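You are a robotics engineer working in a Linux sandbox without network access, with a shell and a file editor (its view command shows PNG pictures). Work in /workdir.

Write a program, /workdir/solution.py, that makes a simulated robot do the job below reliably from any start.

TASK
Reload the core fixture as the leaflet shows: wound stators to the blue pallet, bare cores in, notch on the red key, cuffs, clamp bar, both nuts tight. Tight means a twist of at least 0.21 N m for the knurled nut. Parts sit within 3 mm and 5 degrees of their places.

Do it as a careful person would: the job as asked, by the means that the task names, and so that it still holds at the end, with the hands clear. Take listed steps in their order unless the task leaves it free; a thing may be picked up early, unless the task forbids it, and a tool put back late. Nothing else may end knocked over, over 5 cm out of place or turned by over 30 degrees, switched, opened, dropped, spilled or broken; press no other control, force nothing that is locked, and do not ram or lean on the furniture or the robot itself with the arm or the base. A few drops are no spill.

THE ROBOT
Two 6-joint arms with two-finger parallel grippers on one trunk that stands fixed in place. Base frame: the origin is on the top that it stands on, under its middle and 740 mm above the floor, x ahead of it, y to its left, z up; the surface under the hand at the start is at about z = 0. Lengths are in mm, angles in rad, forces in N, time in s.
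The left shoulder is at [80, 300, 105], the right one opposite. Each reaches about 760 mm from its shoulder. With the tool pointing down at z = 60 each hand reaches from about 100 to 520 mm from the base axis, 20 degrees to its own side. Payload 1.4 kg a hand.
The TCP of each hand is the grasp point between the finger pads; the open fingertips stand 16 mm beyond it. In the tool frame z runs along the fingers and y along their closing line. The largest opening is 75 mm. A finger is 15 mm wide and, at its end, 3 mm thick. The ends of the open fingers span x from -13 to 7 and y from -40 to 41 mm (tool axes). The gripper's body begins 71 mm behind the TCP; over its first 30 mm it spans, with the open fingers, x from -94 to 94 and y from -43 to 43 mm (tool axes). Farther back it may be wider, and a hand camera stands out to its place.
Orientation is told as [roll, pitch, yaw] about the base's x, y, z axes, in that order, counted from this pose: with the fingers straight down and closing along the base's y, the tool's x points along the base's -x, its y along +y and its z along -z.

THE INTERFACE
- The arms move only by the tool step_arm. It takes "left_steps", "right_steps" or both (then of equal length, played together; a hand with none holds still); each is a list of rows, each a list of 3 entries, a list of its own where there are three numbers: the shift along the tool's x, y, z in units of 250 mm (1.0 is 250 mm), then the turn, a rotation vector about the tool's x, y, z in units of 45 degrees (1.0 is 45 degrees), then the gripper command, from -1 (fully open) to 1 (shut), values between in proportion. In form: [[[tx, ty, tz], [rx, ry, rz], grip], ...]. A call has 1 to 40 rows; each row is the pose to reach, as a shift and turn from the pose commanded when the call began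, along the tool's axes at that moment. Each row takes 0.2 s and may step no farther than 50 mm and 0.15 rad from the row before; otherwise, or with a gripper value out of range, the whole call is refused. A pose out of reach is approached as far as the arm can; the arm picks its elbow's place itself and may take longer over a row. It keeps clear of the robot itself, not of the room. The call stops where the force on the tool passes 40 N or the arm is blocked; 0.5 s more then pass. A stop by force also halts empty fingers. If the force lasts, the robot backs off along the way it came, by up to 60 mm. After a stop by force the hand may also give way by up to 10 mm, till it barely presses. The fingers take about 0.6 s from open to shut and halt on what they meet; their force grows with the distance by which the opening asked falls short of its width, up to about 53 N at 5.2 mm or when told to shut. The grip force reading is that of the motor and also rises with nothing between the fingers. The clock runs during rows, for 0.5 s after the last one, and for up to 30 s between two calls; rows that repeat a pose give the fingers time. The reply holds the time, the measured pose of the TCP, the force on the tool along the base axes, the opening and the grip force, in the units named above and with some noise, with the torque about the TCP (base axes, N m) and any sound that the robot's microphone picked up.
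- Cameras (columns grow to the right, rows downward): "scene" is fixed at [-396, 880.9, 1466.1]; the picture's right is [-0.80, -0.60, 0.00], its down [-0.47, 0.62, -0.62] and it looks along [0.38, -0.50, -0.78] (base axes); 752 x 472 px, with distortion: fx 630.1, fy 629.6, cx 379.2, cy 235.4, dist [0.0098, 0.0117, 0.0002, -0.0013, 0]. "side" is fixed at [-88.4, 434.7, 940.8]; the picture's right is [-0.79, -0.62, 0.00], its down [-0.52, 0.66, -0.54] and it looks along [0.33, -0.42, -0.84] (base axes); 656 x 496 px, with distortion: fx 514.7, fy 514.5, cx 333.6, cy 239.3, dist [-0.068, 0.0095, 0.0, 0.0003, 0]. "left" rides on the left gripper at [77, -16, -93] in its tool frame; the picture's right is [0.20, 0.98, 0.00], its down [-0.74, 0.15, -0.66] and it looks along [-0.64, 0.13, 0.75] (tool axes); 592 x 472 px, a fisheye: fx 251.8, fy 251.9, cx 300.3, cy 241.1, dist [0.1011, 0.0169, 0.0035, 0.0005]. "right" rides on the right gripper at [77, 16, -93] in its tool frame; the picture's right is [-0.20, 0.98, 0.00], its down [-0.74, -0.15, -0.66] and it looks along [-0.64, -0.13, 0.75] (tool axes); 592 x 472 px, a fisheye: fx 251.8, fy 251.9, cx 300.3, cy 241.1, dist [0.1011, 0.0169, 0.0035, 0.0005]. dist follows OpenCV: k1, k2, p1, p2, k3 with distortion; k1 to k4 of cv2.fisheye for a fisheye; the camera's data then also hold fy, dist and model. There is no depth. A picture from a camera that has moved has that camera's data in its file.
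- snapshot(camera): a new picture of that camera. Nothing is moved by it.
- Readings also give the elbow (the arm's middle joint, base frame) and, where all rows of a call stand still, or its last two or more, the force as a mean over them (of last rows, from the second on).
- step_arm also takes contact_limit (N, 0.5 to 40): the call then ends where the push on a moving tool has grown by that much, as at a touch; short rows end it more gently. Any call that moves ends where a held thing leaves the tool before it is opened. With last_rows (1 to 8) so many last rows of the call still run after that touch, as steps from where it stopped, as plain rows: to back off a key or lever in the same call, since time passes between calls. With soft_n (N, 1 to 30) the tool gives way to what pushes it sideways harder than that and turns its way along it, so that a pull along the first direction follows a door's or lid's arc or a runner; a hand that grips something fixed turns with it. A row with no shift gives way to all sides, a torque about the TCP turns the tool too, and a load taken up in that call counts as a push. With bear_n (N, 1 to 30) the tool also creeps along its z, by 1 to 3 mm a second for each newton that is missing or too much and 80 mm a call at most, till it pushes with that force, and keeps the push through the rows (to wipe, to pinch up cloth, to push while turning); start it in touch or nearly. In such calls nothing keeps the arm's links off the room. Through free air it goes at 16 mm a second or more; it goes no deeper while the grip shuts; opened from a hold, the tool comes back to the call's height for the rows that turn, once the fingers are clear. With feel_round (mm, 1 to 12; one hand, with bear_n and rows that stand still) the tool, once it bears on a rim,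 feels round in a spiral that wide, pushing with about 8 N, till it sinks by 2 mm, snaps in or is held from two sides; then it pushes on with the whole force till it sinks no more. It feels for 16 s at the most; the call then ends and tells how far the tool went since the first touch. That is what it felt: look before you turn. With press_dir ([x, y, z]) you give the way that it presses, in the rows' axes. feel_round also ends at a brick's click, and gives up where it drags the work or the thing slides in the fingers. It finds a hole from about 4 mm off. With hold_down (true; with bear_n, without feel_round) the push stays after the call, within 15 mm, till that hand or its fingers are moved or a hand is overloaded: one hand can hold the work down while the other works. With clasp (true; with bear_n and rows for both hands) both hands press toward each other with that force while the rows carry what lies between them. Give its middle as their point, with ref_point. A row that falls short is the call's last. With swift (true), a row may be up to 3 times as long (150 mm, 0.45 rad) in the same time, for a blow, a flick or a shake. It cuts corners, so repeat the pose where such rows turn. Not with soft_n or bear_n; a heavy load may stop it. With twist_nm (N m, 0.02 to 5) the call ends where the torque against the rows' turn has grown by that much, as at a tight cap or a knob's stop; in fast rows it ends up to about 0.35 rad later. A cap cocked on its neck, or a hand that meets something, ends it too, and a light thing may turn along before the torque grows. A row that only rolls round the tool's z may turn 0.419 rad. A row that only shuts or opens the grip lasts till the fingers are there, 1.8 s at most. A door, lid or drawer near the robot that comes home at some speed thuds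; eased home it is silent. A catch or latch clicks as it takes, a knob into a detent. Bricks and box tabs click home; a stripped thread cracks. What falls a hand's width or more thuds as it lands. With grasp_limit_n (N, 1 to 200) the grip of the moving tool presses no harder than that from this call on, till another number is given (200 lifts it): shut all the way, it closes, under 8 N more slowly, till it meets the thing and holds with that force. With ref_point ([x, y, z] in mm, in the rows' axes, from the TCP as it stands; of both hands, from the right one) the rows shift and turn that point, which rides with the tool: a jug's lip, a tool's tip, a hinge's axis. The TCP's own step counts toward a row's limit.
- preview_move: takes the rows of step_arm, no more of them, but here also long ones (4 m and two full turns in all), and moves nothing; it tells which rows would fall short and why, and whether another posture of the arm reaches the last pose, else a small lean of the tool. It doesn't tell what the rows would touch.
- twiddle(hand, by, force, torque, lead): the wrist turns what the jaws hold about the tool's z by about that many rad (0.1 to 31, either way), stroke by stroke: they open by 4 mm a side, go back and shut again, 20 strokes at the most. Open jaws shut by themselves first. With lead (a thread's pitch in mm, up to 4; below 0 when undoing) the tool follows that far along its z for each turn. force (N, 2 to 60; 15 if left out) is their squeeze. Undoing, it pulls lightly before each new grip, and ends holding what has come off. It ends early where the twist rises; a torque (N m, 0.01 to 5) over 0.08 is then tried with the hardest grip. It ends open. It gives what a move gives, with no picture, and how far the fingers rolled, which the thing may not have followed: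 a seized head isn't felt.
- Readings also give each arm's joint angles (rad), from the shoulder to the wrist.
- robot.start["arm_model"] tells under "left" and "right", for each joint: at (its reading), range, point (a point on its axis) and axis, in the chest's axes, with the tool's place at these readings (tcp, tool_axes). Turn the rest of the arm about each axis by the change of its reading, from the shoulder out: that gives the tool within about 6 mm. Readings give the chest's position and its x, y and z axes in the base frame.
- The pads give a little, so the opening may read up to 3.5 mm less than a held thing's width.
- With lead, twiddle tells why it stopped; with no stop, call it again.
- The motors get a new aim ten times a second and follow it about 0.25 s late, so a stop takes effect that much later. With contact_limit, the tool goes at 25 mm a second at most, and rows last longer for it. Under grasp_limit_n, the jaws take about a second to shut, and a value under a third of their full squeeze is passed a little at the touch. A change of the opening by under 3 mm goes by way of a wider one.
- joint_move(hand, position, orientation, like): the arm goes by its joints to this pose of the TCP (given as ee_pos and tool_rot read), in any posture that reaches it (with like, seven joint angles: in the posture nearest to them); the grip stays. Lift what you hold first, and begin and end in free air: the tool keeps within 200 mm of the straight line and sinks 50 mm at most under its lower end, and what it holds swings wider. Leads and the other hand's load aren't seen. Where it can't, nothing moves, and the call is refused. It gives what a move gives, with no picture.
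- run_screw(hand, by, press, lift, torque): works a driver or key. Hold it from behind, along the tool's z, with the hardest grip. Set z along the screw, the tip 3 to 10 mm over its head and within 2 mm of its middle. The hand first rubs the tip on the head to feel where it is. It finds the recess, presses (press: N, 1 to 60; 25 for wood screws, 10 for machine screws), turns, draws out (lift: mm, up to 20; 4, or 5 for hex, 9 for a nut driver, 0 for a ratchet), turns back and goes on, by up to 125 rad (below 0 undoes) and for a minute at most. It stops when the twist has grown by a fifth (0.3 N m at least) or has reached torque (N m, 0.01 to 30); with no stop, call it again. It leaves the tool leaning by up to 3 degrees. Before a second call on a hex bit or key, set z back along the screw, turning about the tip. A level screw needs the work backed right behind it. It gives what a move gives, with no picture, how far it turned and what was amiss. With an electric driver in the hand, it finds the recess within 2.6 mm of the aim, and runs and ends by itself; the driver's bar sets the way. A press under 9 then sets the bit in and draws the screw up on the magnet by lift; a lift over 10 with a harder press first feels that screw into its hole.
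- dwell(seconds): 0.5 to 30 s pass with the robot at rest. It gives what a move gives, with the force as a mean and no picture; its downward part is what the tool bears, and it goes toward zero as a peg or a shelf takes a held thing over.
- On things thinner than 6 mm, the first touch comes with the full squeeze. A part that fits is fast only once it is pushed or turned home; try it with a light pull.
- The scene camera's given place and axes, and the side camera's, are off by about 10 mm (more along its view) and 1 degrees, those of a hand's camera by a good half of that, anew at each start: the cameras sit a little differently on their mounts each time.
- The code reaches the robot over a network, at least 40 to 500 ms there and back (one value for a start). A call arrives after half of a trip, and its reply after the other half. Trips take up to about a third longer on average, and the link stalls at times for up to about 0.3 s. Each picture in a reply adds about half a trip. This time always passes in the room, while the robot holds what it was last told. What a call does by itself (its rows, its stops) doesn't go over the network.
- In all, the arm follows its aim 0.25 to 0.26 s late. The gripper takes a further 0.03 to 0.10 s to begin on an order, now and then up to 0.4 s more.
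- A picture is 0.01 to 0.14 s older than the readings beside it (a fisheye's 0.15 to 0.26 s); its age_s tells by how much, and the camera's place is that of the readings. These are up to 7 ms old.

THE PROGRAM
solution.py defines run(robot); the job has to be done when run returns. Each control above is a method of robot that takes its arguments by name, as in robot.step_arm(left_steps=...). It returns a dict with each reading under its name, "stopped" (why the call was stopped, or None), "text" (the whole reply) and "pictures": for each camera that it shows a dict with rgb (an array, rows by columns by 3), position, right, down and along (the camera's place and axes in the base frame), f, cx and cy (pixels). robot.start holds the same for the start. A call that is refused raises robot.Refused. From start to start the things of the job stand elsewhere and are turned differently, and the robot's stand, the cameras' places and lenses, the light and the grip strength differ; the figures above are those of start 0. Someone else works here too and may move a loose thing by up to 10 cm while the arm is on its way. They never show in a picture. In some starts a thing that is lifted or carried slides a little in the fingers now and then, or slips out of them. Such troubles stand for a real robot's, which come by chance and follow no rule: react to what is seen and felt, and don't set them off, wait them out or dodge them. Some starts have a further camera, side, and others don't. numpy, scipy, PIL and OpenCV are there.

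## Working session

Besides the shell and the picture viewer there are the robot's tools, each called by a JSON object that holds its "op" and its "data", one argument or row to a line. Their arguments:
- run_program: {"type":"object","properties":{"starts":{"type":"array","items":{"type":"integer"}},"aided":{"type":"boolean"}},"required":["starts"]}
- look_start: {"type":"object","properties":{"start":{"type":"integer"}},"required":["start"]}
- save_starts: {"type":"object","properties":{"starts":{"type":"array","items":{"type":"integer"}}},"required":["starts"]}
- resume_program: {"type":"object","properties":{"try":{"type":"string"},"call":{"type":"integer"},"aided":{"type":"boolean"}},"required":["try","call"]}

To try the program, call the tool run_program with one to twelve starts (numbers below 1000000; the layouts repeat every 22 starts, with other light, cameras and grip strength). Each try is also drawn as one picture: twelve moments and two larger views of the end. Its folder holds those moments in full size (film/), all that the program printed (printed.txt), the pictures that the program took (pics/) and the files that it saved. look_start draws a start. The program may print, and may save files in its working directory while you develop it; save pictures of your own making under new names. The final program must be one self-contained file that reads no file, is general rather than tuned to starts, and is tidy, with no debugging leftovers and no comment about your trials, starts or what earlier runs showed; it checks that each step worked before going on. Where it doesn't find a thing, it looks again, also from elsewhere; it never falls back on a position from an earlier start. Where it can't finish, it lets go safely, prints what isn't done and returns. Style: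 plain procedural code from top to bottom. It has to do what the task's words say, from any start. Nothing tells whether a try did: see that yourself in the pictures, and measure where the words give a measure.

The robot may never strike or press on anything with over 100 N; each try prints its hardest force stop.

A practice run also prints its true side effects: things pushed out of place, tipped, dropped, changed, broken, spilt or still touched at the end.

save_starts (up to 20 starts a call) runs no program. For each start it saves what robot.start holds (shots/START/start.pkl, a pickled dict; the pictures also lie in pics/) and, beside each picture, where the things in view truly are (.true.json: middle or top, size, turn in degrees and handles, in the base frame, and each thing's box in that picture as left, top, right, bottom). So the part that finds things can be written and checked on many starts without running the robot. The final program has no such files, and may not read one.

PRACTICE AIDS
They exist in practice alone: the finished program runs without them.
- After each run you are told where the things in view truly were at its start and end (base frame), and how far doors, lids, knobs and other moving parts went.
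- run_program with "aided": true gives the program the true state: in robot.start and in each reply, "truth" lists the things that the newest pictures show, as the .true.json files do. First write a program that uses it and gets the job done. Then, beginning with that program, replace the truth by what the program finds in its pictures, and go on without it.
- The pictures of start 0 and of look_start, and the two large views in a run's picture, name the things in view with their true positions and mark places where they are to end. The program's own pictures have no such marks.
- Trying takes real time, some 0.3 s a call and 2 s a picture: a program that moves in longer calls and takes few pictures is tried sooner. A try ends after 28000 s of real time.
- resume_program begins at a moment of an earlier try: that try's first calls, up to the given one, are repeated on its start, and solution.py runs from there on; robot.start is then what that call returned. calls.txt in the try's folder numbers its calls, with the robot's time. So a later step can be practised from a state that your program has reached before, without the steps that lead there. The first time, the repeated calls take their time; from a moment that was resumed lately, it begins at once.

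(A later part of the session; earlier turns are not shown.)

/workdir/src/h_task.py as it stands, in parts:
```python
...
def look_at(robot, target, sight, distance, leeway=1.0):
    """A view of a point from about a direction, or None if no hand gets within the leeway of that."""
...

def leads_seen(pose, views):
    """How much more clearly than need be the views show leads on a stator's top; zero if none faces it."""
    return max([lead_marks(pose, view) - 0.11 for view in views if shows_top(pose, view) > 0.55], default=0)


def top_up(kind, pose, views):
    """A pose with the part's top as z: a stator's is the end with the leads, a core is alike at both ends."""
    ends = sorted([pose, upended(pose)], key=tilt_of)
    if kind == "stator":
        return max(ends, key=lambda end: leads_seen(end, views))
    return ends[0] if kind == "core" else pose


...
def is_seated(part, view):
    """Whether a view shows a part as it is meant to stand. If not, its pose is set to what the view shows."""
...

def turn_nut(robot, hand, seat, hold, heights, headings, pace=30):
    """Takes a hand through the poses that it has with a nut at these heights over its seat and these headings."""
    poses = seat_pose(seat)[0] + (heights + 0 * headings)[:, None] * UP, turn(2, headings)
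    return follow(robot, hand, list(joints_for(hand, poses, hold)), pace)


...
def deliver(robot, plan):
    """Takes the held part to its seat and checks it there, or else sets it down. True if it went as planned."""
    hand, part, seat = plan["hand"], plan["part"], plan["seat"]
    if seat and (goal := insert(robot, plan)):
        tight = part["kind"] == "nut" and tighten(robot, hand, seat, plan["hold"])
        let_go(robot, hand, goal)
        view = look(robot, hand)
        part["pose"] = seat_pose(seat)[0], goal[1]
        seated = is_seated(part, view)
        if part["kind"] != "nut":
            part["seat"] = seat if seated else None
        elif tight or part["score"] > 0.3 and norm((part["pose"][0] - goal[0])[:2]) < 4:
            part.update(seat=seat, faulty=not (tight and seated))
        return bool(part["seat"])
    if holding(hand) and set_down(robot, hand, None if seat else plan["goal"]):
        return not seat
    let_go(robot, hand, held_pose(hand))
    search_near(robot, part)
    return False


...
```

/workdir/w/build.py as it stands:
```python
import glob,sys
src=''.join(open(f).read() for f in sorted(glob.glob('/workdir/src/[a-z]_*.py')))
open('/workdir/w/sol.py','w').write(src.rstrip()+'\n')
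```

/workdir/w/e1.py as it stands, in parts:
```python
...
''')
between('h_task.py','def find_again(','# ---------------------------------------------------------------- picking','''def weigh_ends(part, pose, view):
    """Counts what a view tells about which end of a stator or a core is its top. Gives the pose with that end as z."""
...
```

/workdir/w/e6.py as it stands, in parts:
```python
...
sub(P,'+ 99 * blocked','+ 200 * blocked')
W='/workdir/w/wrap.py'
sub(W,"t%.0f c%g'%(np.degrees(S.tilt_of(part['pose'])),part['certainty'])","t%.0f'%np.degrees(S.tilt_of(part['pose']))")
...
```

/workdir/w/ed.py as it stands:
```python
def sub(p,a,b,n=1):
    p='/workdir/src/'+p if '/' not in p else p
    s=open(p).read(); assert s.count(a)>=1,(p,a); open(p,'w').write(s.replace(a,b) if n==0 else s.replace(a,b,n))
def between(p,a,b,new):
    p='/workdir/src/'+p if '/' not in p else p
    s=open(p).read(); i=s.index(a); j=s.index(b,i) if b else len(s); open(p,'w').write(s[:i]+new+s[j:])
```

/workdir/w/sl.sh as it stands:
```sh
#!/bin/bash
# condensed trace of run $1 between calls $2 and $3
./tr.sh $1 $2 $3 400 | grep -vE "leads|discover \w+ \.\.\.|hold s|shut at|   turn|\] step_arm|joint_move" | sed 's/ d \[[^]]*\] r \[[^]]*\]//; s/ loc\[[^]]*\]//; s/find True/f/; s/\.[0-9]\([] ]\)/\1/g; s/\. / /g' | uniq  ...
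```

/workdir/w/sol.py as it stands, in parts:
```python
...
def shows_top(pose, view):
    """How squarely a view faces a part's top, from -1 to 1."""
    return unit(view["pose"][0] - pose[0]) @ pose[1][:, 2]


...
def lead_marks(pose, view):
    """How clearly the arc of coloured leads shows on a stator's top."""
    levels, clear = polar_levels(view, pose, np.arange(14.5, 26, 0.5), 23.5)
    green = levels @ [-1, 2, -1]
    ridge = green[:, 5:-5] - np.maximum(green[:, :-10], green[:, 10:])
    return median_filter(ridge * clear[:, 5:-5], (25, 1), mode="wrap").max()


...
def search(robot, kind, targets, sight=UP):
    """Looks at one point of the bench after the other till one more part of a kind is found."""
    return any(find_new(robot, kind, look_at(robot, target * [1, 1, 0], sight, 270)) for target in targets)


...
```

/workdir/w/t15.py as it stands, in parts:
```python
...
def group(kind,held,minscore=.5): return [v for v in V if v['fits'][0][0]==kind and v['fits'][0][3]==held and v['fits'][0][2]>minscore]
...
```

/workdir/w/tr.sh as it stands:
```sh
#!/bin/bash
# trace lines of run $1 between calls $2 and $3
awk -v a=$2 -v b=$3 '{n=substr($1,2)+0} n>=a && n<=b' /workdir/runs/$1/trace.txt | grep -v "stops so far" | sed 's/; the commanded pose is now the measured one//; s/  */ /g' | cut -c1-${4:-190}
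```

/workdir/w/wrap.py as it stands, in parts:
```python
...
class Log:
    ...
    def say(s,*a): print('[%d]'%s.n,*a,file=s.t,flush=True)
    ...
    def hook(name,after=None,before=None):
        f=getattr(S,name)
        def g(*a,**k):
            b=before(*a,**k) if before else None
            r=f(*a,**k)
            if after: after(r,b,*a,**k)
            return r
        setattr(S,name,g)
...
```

```bash
cd /workdir; cat src/g_plan.py; cat w/wrap.py | head -150
```

```text
# ---------------------------------------------------------------- planning

PAD = np.array([0.0, 0.0, 10.0])
YAWS = np.arange(36) * np.pi / 18
PITCHES = np.arange(-31, 32) * 0.1
HANDOVER_COST = 14
CROWDED = 45
COST_LIMIT = 70


def grasps(kind):
    """The tool's poses in a part's frame, by yaw about the part's axis and pitch about the closing line."""
    grip, middle = SHAPES[kind]["grip"], SHAPES[kind]["solids"][0][2]
    rot = turn(2, YAWS)[:, None] @ turn(1, PITCHES) @ TOOL_DOWN
    return np.interp(abs(PITCHES), (1.1, 2.1), (grip, 2 * middle - grip))[:, None] * UP - rot @ PAD, rot


def closeness(places, solids, margins=0.0):
    """A cost that grows steeply as sets of points come near solids, the bench or unknown clutter."""
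    gaps = [(gap - margins).min(-1) for gap in distances(places, solids, 25)]
    clutter = (ramp(-room_at(places), -14, -4) * ramp(-places[..., 2], -50, -25)).max(-1)
    return np.exp(np.minimum(4 - np.array(gaps + [99 + clutter]), 30) / 2.5).sum(0) + 4 * clutter


def tool_costs(hand, tools, opening, solids, spare=0):
    """How hard it is to have the open gripper at each of these poses, with some room to spare."""
    points, q = gripper_points(hand, opening), inverse(hand, tools)
    margins, room = spare + 7 * ramp(-points[:, 2], 0, 60), joint_room(hand, q)
    floor = (carry(tools, points)[..., 2] - margins).min(-1)
    costs, usable = np.full(room.shape, np.inf), (room > 0.05) & (floor > 0) & (tools[1][..., 2, 2] < -0.3)
    if usable.any():
        places = carry((tools[0][usable], tools[1][usable]), points)
        above = inverse(hand, (tools[0][usable] + 40 * UP, tools[1][usable]))
        guard = np.minimum(body_room(hand, q[usable]), body_room(hand, np.where(np.isnan(above), q[usable], above)) + 3)
        costs[usable] = (closeness(places, solids, margins) + 70 * ramp(-guard, -18, 2)**2
                         + sum(20 * np.exp(-(norm(q[usable] - failed) / 0.35)**2) for failed in arms[hand]["blocked"]))
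    slant = 1 + tools[1][..., 2, 2]
    return costs + np.exp(np.minimum(4 - floor, 30) / 2.5) + 3 * ramp(-room, -0.3, -0.05)**2 + 4 * slant


def grasp_costs(hand, kind, pose, solids):
    return tool_costs(hand, compose(pose, grasps(kind)), SHAPES[kind]["opening"], solids)


def viewpoint(target, sight, distance):
    """A hand and its joint angles for a clear look at a point from about a direction, and how far off that is."""
    random, solids, options = np.random.default_rng(0), all_solids(), []
    yaw, pitch, roll, stretch = random.uniform(-1, 1, (4, 1500))
    rot = turn(2, np.pi * yaw) @ turn(1, pitch) @ turn(0, 0.6 * roll) @ TOOL_DOWN
    for hand in HANDS:
        eye, axes = mount_pose(hand)
        ray = rot @ axes @ unit(np.array([0, -0.3, 1]))
        tools = target - distance * (1 + 0.2 * stretch[:, None]) * ray - rot @ eye, rot
        q, off = inverse(hand, tools), np.arccos(np.clip(-ray @ sight, -1, 1))
        costs = tool_costs(hand, tools, 75, solids, 20) + 30 * off**2 + 2 * norm(np.nan_to_num(q) - true_joints(hand))
        options.append((costs.min(), hand, q[costs.argmin()], off[costs.argmin()]))
    cost, *best = min(options, key=lambda option: option[0])
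    return best if cost < COST_LIMIT else None


def turned(costs):
    """Grasp costs for each turn of the part about the vertical."""
    return costs[(np.arange(36)[:, None] + np.arange(36)) % 36]


def loose_parts(kind=None):
    return [part for part in world["parts"] if not part["seat"] and kind in (None, part["kind"])]


def gap_between(part, kind, pose):
    return nearest(carry(part["pose"], hull_points(part["kind"])), solids_of(kind, pose)).min()


def stroke_for(hand, seat, hold):
    """The headings along the longest clockwise turn that a hand can give a nut on its stud."""
    poses = np.tile(seat_pose(seat)[0], (36, 1)), turn(2, YAWS)
    free = tool_costs(hand, compose(poses, invert(hold)), SHAPES["nut"]["opening"], all_solids()) < 5
    lengths = np.cumprod(free[(np.arange(36)[:, None] - np.arange(36)) % 36], 1).sum(1)
    return YAWS[lengths.argmax()] - np.arange(0, YAWS[max(lengths.max() - 1, 3)], 0.13)


def seat_costs(hand, seat, part):
    """Grasp costs at a seat, for each turn of the part that fits it."""
    kind, pose = seat[0], seat_pose(seat)
    blocked = any(gap_between(other, kind, pose) < 0 for other in loose_parts() if other is not part)
    costs = turned(grasp_costs(hand, kind, pose, all_solids(part))) + 6 * PITCHES**2 + 200 * blocked
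    costs[np.arange(36) % (36 // SHAPES[kind]["alike"]) > 0] = np.inf
    if kind == "nut":
        span = np.ptp(stroke_for(hand, seat, (SHAPES[kind]["grip"] * UP + PAD, TOOL_DOWN)))
        costs[..., (abs(PITCHES) > 0.01) | (span < 1)] = np.inf
        costs += 30 / span - 7
    return costs


def free_spots(part, target):
    """Roomy points of the bench, the ones on the way from the part to the target first."""
    points, found = BENCH[65:250:5, 140:640:5].reshape(-1, 3), []
    room = np.minimum(nearest(points + 8 * UP, all_solids(part)), room_at(points))
    merit = np.minimum(room, 95) - 0.08 * (norm(points - part["pose"][0]) + norm(points - target))
    merit[room < SHAPES[part["kind"]]["width"] / 2 + 16] = -np.inf
    while len(found) < 12 and merit.max() > -np.inf:
        found.append(points[merit.argmax()])
        merit[norm(points - found[-1]) < 65] = -np.inf
    return found


def make_plan(part, hand, yaw, pitch, goal, seat, cost):
    position, rot = grasps(part["kind"])
    hold = invert((position[yaw, pitch], rot[yaw, pitch]))
    return dict(part=part, hand=hand, hold=hold, goal=goal, seat=seat, cost=cost)


def direct_plan(part, picks, seat, places):
    """The best way to take a part straight to a seat."""
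    costs = np.array([picks[hand] + places[hand] for hand in HANDS])
    side, spin, yaw, pitch = np.unravel_index(costs.argmin(), costs.shape)
    goal = compose(seat_pose(seat), (np.zeros(3), turn(2, YAWS[spin])))
    return make_plan(part, HANDS[side], yaw, pitch, goal, seat, costs.min())


def release_cost(tilt):
    """The cost of letting a part go at a tilt, from which it should come to stand or to lie on its side."""
    return np.interp(abs(tilt), (0, 0.2, 0.41, 0.5, 1.2, 1.29, 1.55, 1.91, 2), (0, 1.6, 6.6, 200, 200, 15, 8, 26, 200))


def spot_costs(kind, spot, side, solids, onward):
    """For a part standing on a spot, or lying on one or the other side: the costs of grasps there and of going on."""
    shape = SHAPES[kind]
    pose = spot + (shape["width"] / 2 - shape["grip"] if side else shape["rest"]) * UP, np.eye(3)
    there = {hand: turned(grasp_costs(hand, kind, pose, solids)) for hand in HANDS}
    if side:
        either = np.min([(costs, np.roll(costs[..., ::-1], 18, 0)) for costs in there.values()], (0, 1))
        pitches = abs(PITCHES - side * np.pi / 2)
        return there, (either + np.interp(pitches, (0, 0.95, 1.2, 1.25), (0, 4, 16, 200))).min(-1)
    later = closeness(carry((pose[0], turn(2, YAWS)), hull_points(kind)), solids, 5)
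    if onward:
        later = later + np.min([(there[hand] + onward[hand]).min((1, 2)) for hand in HANDS], 0)
    return there, later[:, None]


def indirect_plan(part, picks, target, onward):
    """The best way to put a part on a free spot, given the grasp costs for its way on from there.

    A part that lies on its side or upside down may be laid on its side, to be stood up with the next grasp.
    """
    kind, solids, best = part["kind"], all_solids(part), dict(cost=np.inf)
    tilts = PITCHES - PITCHES[:, None]
    for side in (0, 1, -1) if tilt_of(part["pose"]) > 1 else (0,):
        releases = np.where(np.rint(tilts / (np.pi / 2)) == side, release_cost(tilts), np.inf)
        releases += HANDOVER_COST * abs(side) * (part["lays"] + (tilt_of(part["pose"]) < 2))
        for spot in free_spots(part, target):
            there, later = spot_costs(kind, spot, side, solids, onward)
            for hand in HANDS:
                holds = picks[hand][:, :, None] + releases
                costs = holds.min(1) + there[hand] + later[..., None] + HANDOVER_COST
                if costs.min() < best["cost"]:
                    spin, yaw, final = np.unravel_index(costs.argmin(), costs.shape)
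                    pitch = holds[yaw, :, final].argmin()
                    rot = turn(2, YAWS[spin] + YAWS[yaw]) @ turn(1, tilts[pitch, final]) @ turn(2, -YAWS[yaw])
                    best = make_plan(part, hand, yaw, pitch, resting(kind, (spot, rot)), None, costs.min())
    return best


def pick_costs(part, settled=None, added=NO_SOLIDS):
    """Grasp costs for a part where it lies, maybe with solids added. A settled hand would rather stay as it is."""
    kind, solids = part["kind"], np.vstack([all_solids(part), added])
    swept = closeness(carry(part["pose"], hull_points(kind))[None] + 25 * UP, solids, -6)[0]
    costs = {hand: grasp_costs(hand, kind, part["pose"], solids) + min(swept, 30) for hand in HANDS}
    if settled:
        likeness = (compose(part["pose"], grasps(kind))[1] * tool_pose(settled)[1]).sum((-1, -2))
        costs[settled] = costs[settled] - 5 * ramp(likeness, 2.5, 3)
    return costs


def cheapest(costs):
    return min(costs[hand].min() for hand in HANDS)


def free_seats(kind):
    taken = [part["seat"] for part in world["parts"]]
    return [(kind, number) for number in range(WANTED[kind]) if (kind, number) not in taken]


def plan_part(part, seat, settled=None):
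    """The best next move for a part on its way to a seat, or with no seat out of the way."""
    picks = pick_costs(part, settled)
    if not seat:
        return indirect_plan(part, picks, part["pose"][0], None)
    places = {hand: seat_costs(hand, seat, part) for hand in HANDS}
    best = direct_plan(part, picks, seat, places)
    if part["kind"] == "nut" and tilt_of(part["pose"]) > 0.15:
        best["cost"] += 30
    if best["cost"] > HANDOVER_COST + 8 + cheapest(picks):
        onward = {hand: places[hand].min(0) for hand in HANDS}
        best = min(best, indirect_plan(part, picks, seat_pose(seat)[0], onward), key=lambda plan: plan["cost"])
    return best


def easiest_goal(hand, poses, extra=0):
    """Of many poses for the held part, the one that the hand reaches best, or None."""
    arm = arms[hand]
    costs = tool_costs(hand, compose(poses, invert(arm["hold"])), SHAPES[arm["part"]["kind"]]["opening"], all_solids())
    costs = costs + extra + 2 * norm(to_vector(poses[1] @ compose(tool_pose(hand), arm["hold"])[1].T))
    return (poses[0][costs.argmin()], poses[1][costs.argmin()]) if costs.min() < COST_LIMIT else None


def spare_goal(hand):
    """A pose in which the hand can set down the part that it holds, on a free spot or where it was; or None."""
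    part, pose = arms[hand]["part"], compose(tool_pose(hand), arms[hand]["hold"])
    closing = arms[hand]["hold"][1][1]
    squared = turn(2, np.arctan2(closing[0], closing[1]))
    rots = [turn(2, yaw) @ turn(1, tilt) @ squared
            for yaw in YAWS[::2] for tilt in (0, -0.2, 0.2, -0.4, 0.4, -1.5, 1.5)]
    spots = free_spots(dict(part, pose=pose), pose[0])
    options = [resting(part["kind"], (spot, rot)) for spot in spots for rot in rots]
    poses = [np.array(column) for column in zip(part["pose"], *options)]
    crowded = closeness(carry(poses, hull_points(part["kind"])), all_solids(), 3)
    return easiest_goal(hand, poses, np.r_[10, (crowded + release_cost(tilt_of(poses)))[1:]])


def choose_move(kind):
    """Pairs the loose parts of a kind with the free seats, and gives the pair that is easiest now.

    A part that lies on or among the free seats goes first, before others box it in.
    """
    parts, seats = loose_parts(kind), free_seats(kind)
    costs = np.zeros((len(parts), len(seats)))
    for row, part in enumerate(parts):
        picks = pick_costs(part)
        least = min(cheapest(picks), COST_LIMIT)
        for column, seat in enumerate(seats):
            places = {hand: seat_costs(hand, seat, part) for hand in HANDS}
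            detour = least + HANDOVER_COST + 8 + min(cheapest(places), COST_LIMIT)
            costs[row, column] = min(direct_plan(part, picks, seat, places)["cost"], detour) + 10 * part["misses"]
        costs[row] -= 200 * any(gap_between(part, kind, seat_pose(seat)) < 15 for seat in seats)
    row, column = min(zip(*linear_sum_assignment(costs)), key=lambda pair: costs[pair])
    return parts[row], seats[column]


"""dev wrapper: logs calls, views and states of sol.py"""
import pickle, time, traceback, copy, numpy as np, cv2
np.set_printoptions(precision=1,suppress=True,linewidth=200)
cv2.setNumThreads(1)
class Log:
    def __init__(s,robot,sol,n0=0):
        s.robot,s.sol,s.n=robot,sol,n0; s.start=robot.start; s.Refused=robot.Refused; s.f=open('log.pk','wb'); s.t=open('trace.txt','w'); s.t0=time.time(); s.depth=0; s.cap=n0+800; s.truth=s.last=None
    def put(s,*a): pickle.dump(a,s.f); s.f.flush()
    def say(s,*a): print('[%d]'%s.n,*a,file=s.t,flush=True)
    def __getattr__(s,name):
        def call(**k):
            if s.n>=s.cap: raise RuntimeError('call cap')
            try: r=getattr(s.robot,name)(**k)
            except s.Refused as e: s.say('REFUSED',name,e); s.put('refused',s.n,name,k,str(e)); raise
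            s.n+=1; d={a:b for a,b in r.items() if a not in('pictures','truth')}
            if name=='snapshot': d['pictures']={c:dict(p,rgb=np.array(p['rgb'])) for c,p in r['pictures'].items()}
            s.last=s.last if name=='snapshot' else r; s.truth=r.get('truth'); d['truth']=s.truth and [t for t in s.truth if any(w in str(t.get('name')) for w in ('core','stator','cuff','knurled','clamp','pallet'))]
            s.put('call',s.n,name,k,d)
            if r.get('stopped'): s.say('STOPPED',name,r['stopped'])
            extra=[l for l in r['text'].split('\n') if l and not l.startswith(('left','right','clock','chest')) and name!='snapshot']
            if extra: s.say(name,' | '.join(extra)[:400])
            return r
        return call
def instrument(L):
    S=L.sol
    def state(room=False): return dict(belief=S.belief,arms=S.arms,world={k:v for k,v in S.world.items() if room or k!='room'})
    def hook(name,after=None,before=None):
        f=getattr(S,name)
        def g(*a,**k):
            b=before(*a,**k) if before else None
            r=f(*a,**k)
            if after: after(r,b,*a,**k)
            return r
        setattr(S,name,g)
    def P(p): return '%s t%.0f y%.0f'%(p[0],np.degrees(S.tilt_of(p)),np.degrees(S.heading_of(p)))
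    L.tracks=[]
    NAMES=dict(stator='small wound stator',core='small bare core',cuff='nylon cuff',bar='clamp bar',nut='knurled nut')
    def T(kind,at):
        c=[t for t in L.truth or [] if t['name']==NAMES[kind]]
        if not c: return ''
        t=min(c,key=lambda t:np.linalg.norm((np.array(t['centre'])-at)*[1,1,.3])); return 'T%s y%d t%d'%(np.array(t['centre']).astype(int),t['yaw'],t['tilt'])
    def rel(hand):
        a=S.arms[hand]; g=L.plan; now=S.compose(S.tool_pose(hand),a['hold']); goal=g['goal']
        if g['seat']: goal=(S.seat_pose(g['seat'])[0],goal[1])
        return '%s r%s'%(now[0]-goal[0],np.degrees(S.to_vector(now[1]@goal[1].T)).round().astype(int))
    def a_cmd(r,b,robot,hand,aims,*a,**k):
        arm=S.arms[hand]; L.put('cmd',L.n,hand,b,aims,arm['joints'],arm['way'],arm['part'] and arm['part']['kind'],r is not None)
        L.reply=r
    hook('command',a_cmd,lambda robot,hand,*a,**k:(S.arms[hand]['aim'],S.arms[hand]['joints']))
    def a_look(v,b,robot,hand): L.view=v; L.put('look',L.n,hand,{k:v[k] for k in('hand','joints','way','width','load','pose','tool','fit')},state())
    hook('look',a_look)
    hook('fit_belief',lambda r,b,view,*a:view.update(fit=max([view.get('fit',(0,0,1e9)),(r['seen'],r['hits'],r['surprise'])],key=lambda f:f[1]-f[2])))
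    def a_map(r,b,views):
        L.put('map',L.n,[{k:v[k] for k in('hand','joints','way','width','load')} for v in views],state(True))
        L.say('map',r,'%.0fs'%(time.time()-L.t0),'; '.join('%s%s%.2f'%(p['kind'],p['pose'][0].round(),p['score']) for p in S.world.get('parts',[])))
    hook('map_bench',a_map)
    hook('choose_move',None,lambda kind:L.put('state',L.n,kind,state()))
    def a_plan(r,b,part,*a,**k): L.plan=r; L.say('plan',part['kind'],P(part['pose']),r.get('hand'),'c%.0f'%r['cost'],'seat',r.get('seat'),'th%.1f'%np.arccos(-r['hold'][1][2,2].clip(-1,1)) if 'hold' in r else '','' if r.get('seat',1) else P(r['goal']))
    hook('plan_part',a_plan)
    def a_find(r,b,part,view,*a,**k):
        L.put('fit',L.n,part['kind'],part['pose'],part['score'],False); L.say(' find',r,'s%.2f'%part['score'],'d',part['pose'][0]-b[0],'r',np.degrees(S.to_vector(part['pose'][1]@b[1].T)),'t%.0f'%np.degrees(S.tilt_of(part['pose'])),'loc%s'%np.round(view['fit']),T(part['kind'],part['pose'][0]))
    hook('find_again',a_find,lambda part,*a,**k:part['pose'])
    def a_hold(r,b,robot,hand,*a,**k):
        arm=S.arms[hand]; h=arm['hold']; n=L.plan['hold']; L.put('fit',L.n,arm['part']['kind'],h,arm['part']['score'],True)
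        L.say(' hold','s%.2f'%arm['part']['score'],'d',h[0]-n[0],'r',np.degrees(S.to_vector(h[1]@n[1].T)),'loc%s'%np.round(L.view['fit']),'now',rel(hand))
    hook('measure_hold',a_hold)
    def b_open(robot,hand,o):
        if o==0 and not S.arms[hand]['part']:
            g=L.plan; now=S.compose(S.invert(S.tool_pose(hand)),g['part']['pose']); L.say(' shut at',now[0]-g['hold'][0])
    hook('set_opening',lambda r,b,robot,hand,o:L.say(' width %.1f'%r) if o==0 and not S.arms[hand]['part'] else 0,b_open)
    hook('pick',lambda r,b,*a:0 if r else L.say('PICK FAILED'))
    def a_wob(r,b,robot,hand,*a): L.say('  wobble',bool(r),rel(hand),'F',L.reply and np.array(L.reply[hand+'_contact_force']),'w%.1f'%S.arms[hand]['width'])
    hook('wobble',a_wob)
    hook('track_part',lambda r,b,*a,**k:L.tracks.append(r))
    def b_seat(part,view): L.tracks.clear(); return part['pose']
    def a_seat(r,b,part,view):
        pose,sc=L.tracks[0]; d=S.difference(pose,b); L.put('fit',L.n,part['kind'],pose,sc,False)
        L.say('SEATED' if r else 'NOT SEATED',part['kind'],'s%.2f'%sc,d[:3],np.degrees(d[3:]),'loc%s'%np.round(view['fit']),T(part['kind'],b[0]))
    hook('is_seated',a_seat,b_seat)
    def a_turn(r,b,robot,hand,seat,hold,heights,headings,*a):
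        if len(headings)>1 and headings[0]>headings[-1] or len(headings)==1: L.say('   turn',bool(r),'h%.1f'%np.min(heights),'by%.1f'%(headings[0]-headings[-1]),S.compose(S.tool_pose(hand),hold)[0]-S.seat_pose(seat)[0],'Tz%.2f'%L.last[hand+'_wrist_torque'][2],'w%.1f'%S.arms[hand]['width'],T('nut',S.seat_pose(seat)[0]))
    hook('turn_nut',a_turn)
    hook('start_nut',lambda r,*a:L.say(' start_nut',r))
    disc=S.discover
    def discover(kind,views):
        if len(views)==1: L.say(' discover',kind,'...')
        for p in disc(kind,views):
            if len(views)==1: L.say(' discover',kind,P(p['pose']),'s%.2f'%p['score'],T(kind,p['pose'][0])); L.put('fit',L.n,kind,p['pose'],p['score'],False)
            yield p
    S.discover=discover
    def a_exam(r,b,p,views): L.put('fit',L.n,p['kind'],p['pose'],p['score'],False); L.say('  examine',len(views),P(p['pose']),'s%.2f'%p['score'],T(p['kind'],p['pose'][0]))
    hook('examine',a_exam)
    hook('inspect',lambda r,b,robot,p:L.say('INSPECTED',p['kind'],r))
    hook('lead_marks',lambda r,*a:L.say('   leads %.2f'%r))
    for name in ('search_near','search_bench','make_room','set_down','spare_goal','recheck'): hook(name,None,lambda *a,name=name:L.say(name.upper()))
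    hook('bring',lambda r,*a:r or L.say('BRING FAILED'))
    hook('tighten',lambda r,*a:L.say(' tighten',r))
def records(run):
    f=open(f'/workdir/runs/{run}/log.pk','rb')
    while True:
        try: yield pickle.load(f)
        except EOFError: return
def restore(S,run,n):
    room=None
    for r in records(run):
        if r[0]=='map': room=r[3]['world']['room']
        if r[0] in('state','look') and r[1]==n: st=r[-1]
    S.prepare_shapes(); S.belief.update(st['belief']); S.arms.update(st['arms']); S.world.update(st['world'])
    if room is not None: S.world['room']=room
def guarded(robot,sol,work,n0=0):
    L=Log(robot,sol,n0); instrument(L)
    try: work(L)
    except Exception: L.say(traceback.format_exc()); print('EXC',traceback.format_exc()[-300:])
    L.put('state',L.n,'end',dict(belief=sol.belief,arms=sol.arms,world={k:v for k,v in sol.world.items() if k!='room'})); L.say('end %.0fs real %.0fs cpu'%(time.time()-L.t0,time.process_time()))
```

```bash
cd /workdir/w; ./tr.sh 031_start376 20 116 170 | grep -vE "step_arm|joint_move|hold s|shut at" | cut -c1-170 | head -90
```

```text
[40] map True 249s stator[168. 147. 31.]0.60; stator[326. -3. 28.]0.57; stator[ 344. -212. 25.]0.57; stator[236. -38. 42.]0.56; core[274. 157. 15.]0.63; core[ 150. -123. 
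[40] plan stator [ 344.3 -211.9 25.3] t0 y-135 right c4 seat ('stator', 3) th0.0 
[40] plan stator [ 344.3 -211.9 25.3] t0 y-135 right c4 seat ('stator', 3) th0.0 
[42] leads 0.33
[42] find True s0.57 d [ 0.2 1.2 -1.4] r [0. 0. 0.] t0 loc[316. 196. 3.] T[ 356 -210 25] y99 t0
[42] plan stator [ 344.5 -210.8 23.9] t0 y-135 right c-1 seat ('stator', 3) th0.0 
[45] width 55.6
[47] =====SLIP stator row 10
[48] BRING FAILED
[50] SEARCH_NEAR
[53] discover stator ...
[53] discover stator [ 363.7 -212.9 24.8] t0 y-55 s0.54 T[ 376 -212 25] y-118 t180
[55] leads 0.04
[55] examine 1 [ 363.1 -212.9 25.8] t174 y-56 s0.70 T[ 376 -212 25] y-118 t180
[57] leads 0.04
[57] leads 0.03
[57] examine 2 [ 363.1 -213.1 26.1] t175 y-56 s0.63 T[ 376 -212 25] y-118 t180
[59] leads 0.04
[59] leads 0.02
[59] leads 0.18
[59] examine 3 [ 363.9 -213.8 25.9] t0 y-55 s0.65 T[ 376 -212 25] y-118 t180
[59] INSPECTED stator True
[59] plan stator [168.4 146.8 30.9] t20 y-113 right c5 seat ('stator', 0) th0.1 
[59] plan stator [168.4 146.8 30.9] t20 y-113 right c5 seat ('stator', 0) th0.1 
[61] leads 0.52
[61] find True s0.62 d [3.7 1.1 1.1] r [-1.2 -4.6 -0.4] t25 loc[480. 191. 2.] T[178 147 32] y12 t21
[61] plan stator [172. 147.9 32. ] t25 y-112 right c0 seat ('stator', 0) th0.1 
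[63] leads 0.44
[63] find True s0.58 d [-1.1 -1.4 -0.2] r [-1.3 -2. -0.6] t27 loc[476. 205. 1.] T[178 147 32] y12 t21
[63] plan stator [170.9 146.5 31.7] t27 y-112 right c0 seat ('stator', 0) th0.1 
[67] width 55.2
[73] wobble True [-1.3 1. 0.7] r[0 0 0] F [-3.6 0.3 -0.4] w55.1
[76] SEATED stator s0.73 [-1.9 1.6 1.3] [ 0. 0.4 -0. ] loc[384. 144. 0.] T[ 319 -394 35] y-118 t0
[76] plan stator [236. -38.5 41.7] t5 y150 right c5 seat ('stator', 3) th0.1 
[76] plan stator [236. -38.5 41.7] t5 y150 right c5 seat ('stator', 3) th0.1 
[78] leads 0.79
[78] find True s0.53 d [-1.7 -1.1 1.1] r [-3.3 4.8 -0.3] t2 loc[576. 391. 2.] T[245 -38 43] y-90 t0
[78] plan stator [234.3 -39.6 42.8] t2 y150 right c-2 seat ('stator', 3) th0.0 
[80] leads 0.86
[80] find True s0.62 d [ 0.7 0.5 -0.5] r [ 1. -1.5 0.1] t2 loc[439. 315. 2.] T[245 -38 43] y-90 t0
[80] plan stator [235. -39. 42.3] t2 y150 right c-3 seat ('stator', 3) th0.0 
[83] width 55.1
[85] =====SLIP stator row 5
[86] BRING FAILED
[88] SEARCH_NEAR
[91] discover stator ...
[91] discover stator [354.1 -69.9 22.9] t2 y-91 s0.51 T[364 -69 25] y-33 t180
[93] leads 0.06
[93] examine 1 [352.4 -71. 24.7] t180 y-91 s0.58 T[364 -69 25] y-33 t180
[95] leads 0.07
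[95] leads -0.01
[95] examine 2 [352.4 -71.2 25.4] t179 y-91 s0.47 T[364 -69 25] y-33 t180
[99] leads 0.06
[99] leads -0.02
[99] leads -0.02
[99] examine 3 [352.6 -71.2 26. ] t180 y-91 s0.52 T[364 -69 25] y-33 t180
[99] INSPECTED stator True
[99] plan stator [ 363.9 -213.8 25.9] t0 y-55 right c6 seat ('stator', 1) th0.0 
[99] plan stator [ 363.9 -213.8 25.9] t0 y-55 right c6 seat ('stator', 1) th0.0 
[102] leads 0.02
[102] find True s0.62 d [-0.2 1. -1.6] r [-0.1 -0.2 -0. ] t0 loc[402. 272. 0.] T[ 376 -212 25] y-118 t180
[102] plan stator [ 363.6 -212.8 24.3] t0 y-55 right c2 seat ('stator', 1) th0.0 
[105] width 55.4
[112] wobble True [-0.7 -0. 1.2] r[0 0 0] F [-4.3 0.1 1.7] w55.4
[115] leads 0.04
[115] find True s0.73 d [ 0.1 -0.6 1.9] r [-0.2 0.6 0. ] t1 loc[364. 197. 9.] T[ 319 -316 35] y17 t180
[115] NOT SEATED stator s0.74 [ 0.2 -0.5 2.2] [-0.1 0.6 0. ] loc[364. 197. 9.] T[ 319 -316 35] y17 t180
[115] plan stator [ 305.9 -317.8 36.1] t1 y79 right c1 seat ('stator', 1) th0.0 
```

```bash
cd /workdir/w; cat > leadstat.py <<'E'
import glob,re,numpy as np
up=[];down=[];ex=[]
for f in sorted(glob.glob('/workdir/runs/0[23]*/trace.txt')):
    pend=[]
    for l in open(f):
        m=re.search(r'leads (-?[\d.]+)',l)
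        if m: pend.append(float(m.group(1))); continue
        t=re.search(r'T\[[^]]*\] y-?\d+ t(\d+)',l)
        if ' find ' in l and pend and t:
            est=int(re.search(r'\] t(\d+) loc',l).group(1)); tt=int(t.group(1))
            (up if abs(est-tt)<45 else down).append((pend[-1],f.split('/')[-2],l.split()[0],est,tt))
        if 'examine' in l and pend and t:
            ex.append((f.split('/')[-2],l.split()[0],l.split()[2],pend,re.search(r'\] t(\d+) y',l).group(1),t.group(1)))
        if 'find' in l or 'examine' in l: pend=[]
up.sort(); print(len(up),'right way: lowest',up[:25]); print('pct',np.percentile([u[0] for u in up],[1,5,25,50,75]))
print('wrong way',sorted(down))
print()
for e in ex:
    if e[2]=='3': print(e)
E
python leadstat.py | cut -c1-1500
```

```text
Traceback (most recent call last):
  File "/workdir/w/leadstat.py", line 10, in <module>
    est=int(re.search(r'\] t(\d+) loc',l).group(1)); tt=int(t.group(1))
            ^^^^^^^^^^^^^^^^^^^^^^^^^^^^^^^^^^^
AttributeError: 'NoneType' object has no attribute 'group'
```

```bash
cd /workdir/w; sed -i "s/est=int(re.search(r'\\\\] t(\\\\d+) loc',l).group(1))/est=int(re.search(r' t(\\\\d+) ',l).group(1))/" leadstat.py; grep -n "est=" leadstat.py; python leadstat.py | cut -c1-1800
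```

```text
10:            est=int(re.search(r' t(\d+) ',l).group(1)); tt=int(t.group(1))
290 right way: lowest [(-0.01, '021_start256', '[409]', 90, 90), (0.0, '021_start256', '[403]', 90, 90), (0.0, '021_start256', '[419]', 90, 90), (0.02, '021_start251', '[204]', 89, 90), (0.02, '022_start284', '[56]', 0, 0), (0.05, '022_start271', '[56]', 2, 0), (0.05, '023_start295', '[46]', 0, 14), (0.06, '020_start235', '[131]', 90, 90), (0.06, '020_start235', '[92]', 89, 90), (0.07, '020_start235', '[111]', 89, 90), (0.07, '020_start236', '[100]', 75, 103), (0.07, '022_start271', '[66]', 0, 0), (0.09, '020_start240', '[88]', 90, 90), (0.09, '026_start330', '[56]', 0, 0), (0.1, '020_start235', '[121]', 89, 90), (0.1, '026_start336', '[70]', 0, 0), (0.12, '022_start285', '[42]', 0, 0), (0.13, '026_start351', '[42]', 0, 0), (0.14, '026_start330', '[64]', 0, 0), (0.14, '031_start381', '[56]', 0, 0), (0.17, '026_start336', '[80]', 0, 0), (0.18, '022_start267', '[109]', 0, 0), (0.19, '023_start307', '[56]', 0, 0), (0.19, '029_start364', '[87]', 19, 18), (0.19, '031_start380', '[56]', 0, 0)]
pct [0.0178 0.1    0.43   0.58   0.73  ]
wrong way [(0.0, '021_start251', '[488]', 180, 0), (0.02, '022_start266', '[94]', 0, 180), (0.02, '031_start376', '[102]', 0, 180), (0.02, '031_start382', '[134]', 2, 180), (0.04, '031_start376', '[115]', 1, 180)]

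('022_start266', '[91]', '3', [0.17, 0.02, 0.03], '0', '180')
('022_start266', '[116]', '3', [0.04, 0.46], '90', '90')
('022_start267', '[65]', '3', [0.31, 0.53, 0.59], '21', '20')
('022_start267', '[89]', '3', [0.71, 0.47, 0.13], '1', '0')
('022_start267', '[107]', '3', [-0.0], '90', '90')
('022_start267', '[149]', '3', [0.1, -0.0], '90', '90')
('022_start271', '[64]', '3', [0.6, 0.18, 0.65], '0', '0')
('022_start271', '[89]', '3', [0.1, 0.01], '90', '90')
('022_start271', '[113]', '3', [0.04, 0.52], '90', '90')
('022_start279', '[94]', '3', [0.29, 0.01], '90', '90')
('022_start279', '[113]', '3', [0.33], '90', '90')
('022_start282', '[80]', '3', [0.55, -0.01, 0.14], '0', '0')
('022_start282', '[99]', '3', [0.29, 0.04], '90', '90')
('022_start284', '[63]', '3', [0.64, 0.27, 0.43], '0', '0')
('022_start284', '[100]', '3', [0.02, 0.59], '92', '90')
('022_start285', '[74]', '3', [0.79, 0.31, 0.26], '2', '0')
('023_start289', '[114]', '3', [0.48, 0.61, 0.4], '1', '0')
('023_start291', '[77]', '3', [0.57], '53', '53')
('023_start295', '[52]', '3', [0.38, 0.63, 0.59], '14', '14')
('023_start306', '[93]', '3', [0.03, 0.63], '90', '90')
('023_start307', '[74]', '3', [0.48, 0.03, 0.33], '0', '0')
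('026_start311', '[82]', '3', [0.67, 0.45, 0.19], '1', '0')
('026_start330', '[62]', '3', [0.55, 0.31, 0.35], '2', '0')
('026_start335', '[78]', '3', [0.67], '53', '53')
('026_start336', '[77]', '3', [0.4, 0.24, 0.34], '2', '0')
('026_start340', '[90]', '3', [0.63, 0.52, 0.06], '0', '0')
('026_start344', '[61]', '3', [0.03, 0.47], '90', '90')
('026_start345', '[62]', '3', [0.74, 0.41, 0.74], '1', '0')
('026_start345', '[75]', '3', [0.49, 0.01], '26', '27')
('026_start345', '[116]', '3', [0.0], '90', '90')
('026_start345', '[136]', '3', [0.29], '90', '90')
('026_start350', '[94]', '3', [0.02, 0.59], '90', '90')
('026_start351', '[74]', '3', [0.65, 0.24, 0.48], '1', '0')
('029_start354', '[95]', '3', [0.0, 0.45], '91', '90')
('029_start359', '[81]', '3', [0.04, 0.32], '90', '90')
('029_start359', '[106]', '3', [0.13, 0.02], '90', '90')
('029_start369', '[79]', '3', [0.61, 0.41, 0.81], '3', '0')
('029_start371', '[61]', '3', [0.04], '130', '129')
('029_start371', '[145]', '3', [0.05, -0.0], '150', '151')
('029_start371', '[165]', '3', [0.06, 0.01], '151', '151')
('029_start371', '[184]', '3', [0.07, 0.0], '150', '151')
('029_start371', '[203]', '3', [0.03, -0.0], '151', '151')
('029_start371', '[218]', '3', [0.03, -0.0], '151', '151')
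('029_start371', '[239]', '3', [0.05, -0.0], '150', '152')
('029_start371', '[254]', '3', [0.06, 0.04], '150', '152')
('029_start371', '[280]', '3', [0.04, 0.06], '150', '152')
('029_start371', '[289]', '3', [0.06, 0.01], '152', '152')
('029_start371', '[313]', '3', [0.06, -0.0], '150', '152')
('029_start371', '[339]', '3', [0.04, 0.02], '151', '151')
('029_start371', '[371]', '3', [0.05, 0.02], '152', '151')
('029_start371', '[381]', '3', [0.04, -0.0], '151', '151')
('029_start371', '[397]', '3', [0.04, 0.02], '152', '151')
('029_start371', '[416]', '3', [0.02, 0.01], '151', '151')
('029_start371', '[448]', '3', [0.02, 0.06], '151', '151')
('029_start371', '[458]', '3', [0.03, -0.0], '159', '151')
('030_start371', '[162]', '3', [0.04, 0.05], '150', '155')
('030_start371', '[204]', '3', [0.41, -0.0], '90', '90')
('031_start376', '[59]', '3', [0.04, 0.02, 0.18], '0', '180')
('031_start376', '[99]', '3', [0.06, -0.02, -0.02], '180', '180')
('031_start376', '[122]', '3', [0.06, 0.02, 0.05], '176', '180')
('031_start376', '[143]', '3', [0.46], '92', '91')
('031_start376', '[162]', '3', [0.61], '67', '66')
('031_start376', '[180]', '3', [0.5, 0.54], '53', '52')
('031_start376', '[204]', '3', [0.78], '52', '52')
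('031_start376', '[236]', '3', [0.61, 0.55], '48', '48')
('031_start376', '[256]', '3', [0.74, 0.43], '32', '33')
('031_start376', '[279]', '3', [0.02, 0.14], '91', '90')
('031_start376', '[332]', '3', [0.36], '90', '90')
('031_start378', '[64]', '3', [0.61, 0.33, 0.54], '1', '0')
('031_start378', '[101]', '3', [0.05, 0.01, 0.02], '180', '180')
('031_start378', '[137]', '3', [0.39, 0.55, 0.57], '1', '0')
('031_start378', '[171]', '3', [0.03, 0.42], '90', '90')
('031_start379', '[79]', '3', [0.58], '53', '53')
('031_start379', '[99]', '3', [0.02, 0.01, -0.0], '180', '180')
('031_start379', '[137]', '3', [-0.01, 0.54], '90', '90')
('031_start380', '[87]', '3', [0.61, 0.51, 0.24], '0', '0')
('031_start381', '[79]', '3', [0.0, 0.28], '90', '90')
('031_start381', '[86]', '3', [0.08, 0.02], '90', '90')
('031_start381', '[110]', '3', [0.02, 0.57], '90', '90')
('031_start381', '[134]', '3', [0.59, 0.51, 0.6], '1', '0')
('031_start382', '[77]', '3', [0.34], '60', '61')
('031_start382', '[130]', '3', [0.23, 0.0, 0.02], '1', '180')
('031_start383', '[80]', '3', [-0.0, 0.25], '91', '90')
('031_start383', '[114]', '3', [0.06, -0.01, 0.02], '179', '180')
('031_start383', '[154]', '3', [0.07, -0.01, 0.02], '179', '180')
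('031_start383', '[172]', '3', [0.29, 0.03], '90', '90')
('031_start383', '[197]', '3', [0.03, -0.01], '90', '90')
('031_start383', '[218]', '3', [0.64, 0.3, 0.56], '2', '0')
('031_start383', '[238]', '3', [0.19, 0.0], '89', '90')
('031_start383', '[256]', '3', [0.49, 0.62, 0.54], '1', '0')
('031_start383', '[276]', '3', [0.0, 0.01, 0.01], '180', '180')
('031_start383', '[294]', '3', [0.12, 0.0], '90', '90')
('031_start385', '[62]', '3', [0.68, 0.42, 0.35], '1', '0')
('031_start385', '[126]', '3', [0.83, 0.61, 0.3], '0', '0')
```

```bash
cd /workdir/w; ./sl.sh 031_start382 118 200 130 | head -50; grep -n "stator" ../runs/031_start382/trace.txt | tail -4 | cut -c1-160; ls ../runs/031_start382
```

```text
[118] =====SLIP stator row 3
[119] STOPPED step_arm dev slip
[119] BRING FAILED
[121] SEARCH_NEAR
[124] discover stator [ 98 158 24] t0 y-21 s0.67 T[111 157 25] y-73 t180
[126] examine 1 [ 99 158 23] t3 y-21 s0.73 T[111 157 25] y-73 t180
[128] examine 2 [ 98 157 24] t1 y-21 s0.67 T[111 157 25] y-73 t180
[130] examine 3 [ 99 158 25] t1 y-21 s0.61 T[111 157 25] y-73 t180
[130] INSPECTED stator True
[130] plan stator [ 99 158 25] t1 y-21 right c9 seat ('stator', 1) th0 
[134] f s0.46 t2 T[111 157 25] y-73 t180
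[134] plan stator [100 157 23] t2 y-21 right c4 seat ('stator', 1) th0 
[140] width 55.5
[146] wobble True [0 0 0] r[ 0 -1 0] F [-3 -3 -1] w55.5
[149] SEATED stator s0.74 [0 0 0] [ 0 -1 0 ] T[ 319 -116 35] y-10 t180
[149] RECHECK
[151] SEATED stator s0.69 [-0 0 0] [-0 -1 0 ] T[ 241 -116 35] y-13 t0
[153] SEATED stator s0.71 [0 0 0] [-1 -1 0 ] T[ 319 -194 35] y51 t0
[155] SEATED stator s0.72 [ 0 0 -0] [-1 -1 0 ] T[ 241 -193 35] y166 t0
[157] SEATED stator s0.69 [0 0 0] [-0 -1 0 ] T[ 319 -116 35] y-10 t180
[157] plan core [276 346 15] t0 y-30 left c1 seat ('core', 0) th0 
[160] f s0.54 t0 T[291 344 17] y-121 t0
[160] plan core [276 345 14] t0 y-29 left c-3 seat ('core', 0) th0 
[163] width 55.0
[165] =====SLIP core row 20
[166] STOPPED step_arm dev slip
[166] BRING FAILED
[168] SEARCH_NEAR
[175] SEARCH_BENCH
[183] discover core [231 -10 44] t11 y24 s0.50 T[244 -7 46] y122 t150
[185] examine 1 [232 -9 41] t11 y26 s0.31 T[244 -7 46] y122 t150
[187] examine 2 [234 -4 44] t31 y35 s0.57 T[244 -7 46] y122 t150
[190] examine 3 [234 -4 45 ] t31 y33 s0.59 T[244 -7 46] y122 t150
[190] INSPECTED core True
[190] plan core [234 -4 45 ] t31 y33 left c12 seat ('core', 0) th0 
[192] f s0.47 t25 T[244 -7 46] y122 t150
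[192] plan core [232 -5 46] t25 y27 left c-1 seat ('core', 0) th0 
[195] width 56.2
150:[249] SEATED stator s0.76 [-0.   0.5 -0.1] [-1.1 -1.6  0. ] loc[297. 154.   4.] T[ 241 -116   35] y-13 t0
151:[252] SEATED stator s0.72 [ 0.1 -0.3  0.9] [-0.7 -1.6  0. ] loc[115.  69.   0.] T[ 319 -194   35] y51 t0
155:[262] SEATED stator s0.74 [0.4 0.1 0.2] [-0.8 -1.9  0. ] loc[183. 112.   0.] T[ 241 -193   35] y166 t0
156:[264] SEATED stator s0.68 [0.1 0.6 0.1] [-0.1 -1.3  0. ] loc[179. 101.   1.] T[ 319 -116   35] y-10 t180
calls.txt
film.png
printed.txt
sol_used.txt
solution.py
trace.txt
```

```bash
cd /workdir/w; cat > audit.py <<'E'
"""checks each SEATED verdict in traces against the truth beside it"""
import glob,re,sys,collections
n=collections.Counter()
for f in sorted(glob.glob('/workdir/runs/%s*/trace.txt'%sys.argv[1])):
    run=f.split('/')[-2]; yaws=[]
    for l in open(f):
        m=re.match(r'\[(\d+)\] SEATED (\w+) .*T\[\s*(-?\d+)\s+(-?\d+)\s+(-?\d+)\] y(-?\d+) t(\d+)',l)
        if not m:
            if re.match(r'\[\d+\] SEATED',l): n['notruth']+=1
            continue
        kind,z,y,t=m.group(2),int(m.group(5)),int(m.group(6)),int(m.group(7)); n[kind]+=1
        if kind=='core': yaws.append(y); t=min(t,180-t)
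        if t>4: print(run,m.group(1),kind,'z',z,'tilt',t)
    if yaws and max(yaws)-min(yaws)>8: print(run,'core yaws',yaws)
print(n)
E
python audit.py '0[23][2-9]'; python audit.py '03[01]'; ls ../runs/024_start310 ../runs/024_start311
```

```text
022_start266 109 stator z 35 tilt 180
026_start339 core yaws [-89, -90, 90, -89]
033_start377 core yaws [-89, 90, -91, -91, 90, -89, -91, -91]
034_start381 core yaws [89, -90, -90, -90, -90, 89, -90, -90]
Counter({'core': 199, 'stator': 191, 'cuff': 172, 'nut': 86, 'bar': 43})
031_start380 core yaws [-90, -90, 90, -90, -90, -90, -90, 90]
031_start382 149 stator z 35 tilt 180
031_start382 157 stator z 35 tilt 180
031_start382 264 stator z 35 tilt 180
031_start382 core yaws [90, -90, -90, -89, -90, -89, -90, 90]
Counter({'stator': 125, 'core': 58, 'cuff': 43, 'nut': 11, 'bar': 7})
../runs/024_start310:
calls.txt
film.png
printed.txt
solution.py

../runs/024_start311:
calls.txt
film.png
printed.txt
solution.py
```

```bash
cd /workdir/w; cat > p1.py <<'E'
from ed import *
between('h_task.py','def leads_seen','def top_up','''def leads_seen(pose, views):
    """How much more clearly than need be the views show leads on a stator's top; zero if none faces it."""
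    return np.mean([lead_marks(pose, view) - 0.15 for view in views if shows_top(pose, view) > 0.55] or [0])


''')
sub('h_task.py','''def turn_nut(robot''','''def leads_up(robot, pose, view):
    """Whether a standing stator has its leads on top. Where one view leaves a doubt, two more are taken."""
    views = [view]
    if leads_seen(pose, views) < 0.12:
        views += filter(None, [look_at(robot, pose[0], np.array([-0.3, aside, 1]), 170) for aside in (0.6, -0.6)])
    return leads_seen(pose, views) > 0


def turn_nut(robot''')
sub('h_task.py','''        seated = is_seated(part, view)
''','''        seated = is_seated(part, view) and (part["kind"] != "stator" or leads_up(robot, part["pose"], view))
''')
sub('/workdir/w/wrap.py',"    hook('lead_marks'","    hook('leads_up',lambda r,*a:L.say('LEADS_UP',r))\n    hook('lead_marks'")
E
python p1.py && python build.py && python lint.py; cat slipsol.py; cat devsol.py; time python fake.py 131 2>&1 | tail -5
```

```text
unused const _
unused const _
unused const _
unused const _
unused const _
unused const _
unused const _
unused const _
unused const _
unused const _
unused const _
unused const _
unused const _
unused const _
unused const _
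unused const _
unused const _
unused fn run
no doc: []
blank runs 0
import os, sys, shutil
os.environ['OPENBLAS_NUM_THREADS']='1'
sys.path.insert(0,'/workdir/w')
import sol, wrap, slip
def run(robot):
    shutil.copy('/workdir/w/sol.py','sol_used.txt')
    R=slip.Slippy(robot,dict(stator=.4,core=.4,cuff=.3,bar=.25,nut=.25),8)
    def work(L): R.L=L; L.cap=1100; sol.run(L)
    wrap.guarded(R,sol,work)
import os, sys, shutil
os.environ['OPENBLAS_NUM_THREADS']='1'
sys.path.insert(0,'/workdir/w')
import sol, wrap
def run(robot):
    shutil.copy('/workdir/w/sol.py','sol_used.txt')
    wrap.guarded(robot,sol,sol.run)
The fixture is reloaded.
3548 rows
real	0m34.532s
user	0m49.691s
sys	0m0.676s
```

```bash
cd /workdir; cat w/slip.py; cp w/slipsol.py solution.py
```

```text
"""dev: lets held parts go in mid-carry now and then, to exercise the recovery"""
import numpy as np, sol as S
class Slippy:
    def __init__(s,robot,rate,most=7):
        s.robot,s.start,s.Refused,s.rate,s.left=robot,robot.start,robot.Refused,rate,most; s.armed=False; s.L=None
        s.rng=np.random.default_rng(int(abs(sum(robot.start['left_ee_pos'])*1000+sum(robot.start['right_ee_pos'])*7919))); s.hit=0
        bring=S.bring
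        def b(robot,hand,*a):
            s.armed=s.left>0 and s.rng.random()<s.rate[S.arms[hand]['part']['kind']]*(.4 if s.hit else 1); s.hit=0
            try: return bring(robot,hand,*a)
            finally: s.armed=False
        S.bring=b
    def __getattr__(s,name): return getattr(s.robot,name)
    def step_arm(s,**k):
        (key,rows),=k.items()
        if not s.armed or len(rows)<9: return s.robot.step_arm(**k)
        s.armed=False; s.left-=1; s.hit=1; n=int(s.rng.integers(3,len(rows)-2)); hand=key.split('_')[0]; part=S.arms[hand]['part']
        wide=1-min(75,S.SHAPES[part['kind']]['width']+8)/37.5
        rows=rows[:n]+[r[:2]+[wide] for r in rows[n:n+3]]; rows+=[rows[-1]]*3
        s.robot.step_arm(**{key:rows}); s.L.n+=1
        r=s.robot.step_arm(**{key:[[[0,0,0],[0,0,0],1]]*4}); s.L.say('=====SLIP',part['kind'],'row',n)
        return dict(r,stopped='dev slip')
```

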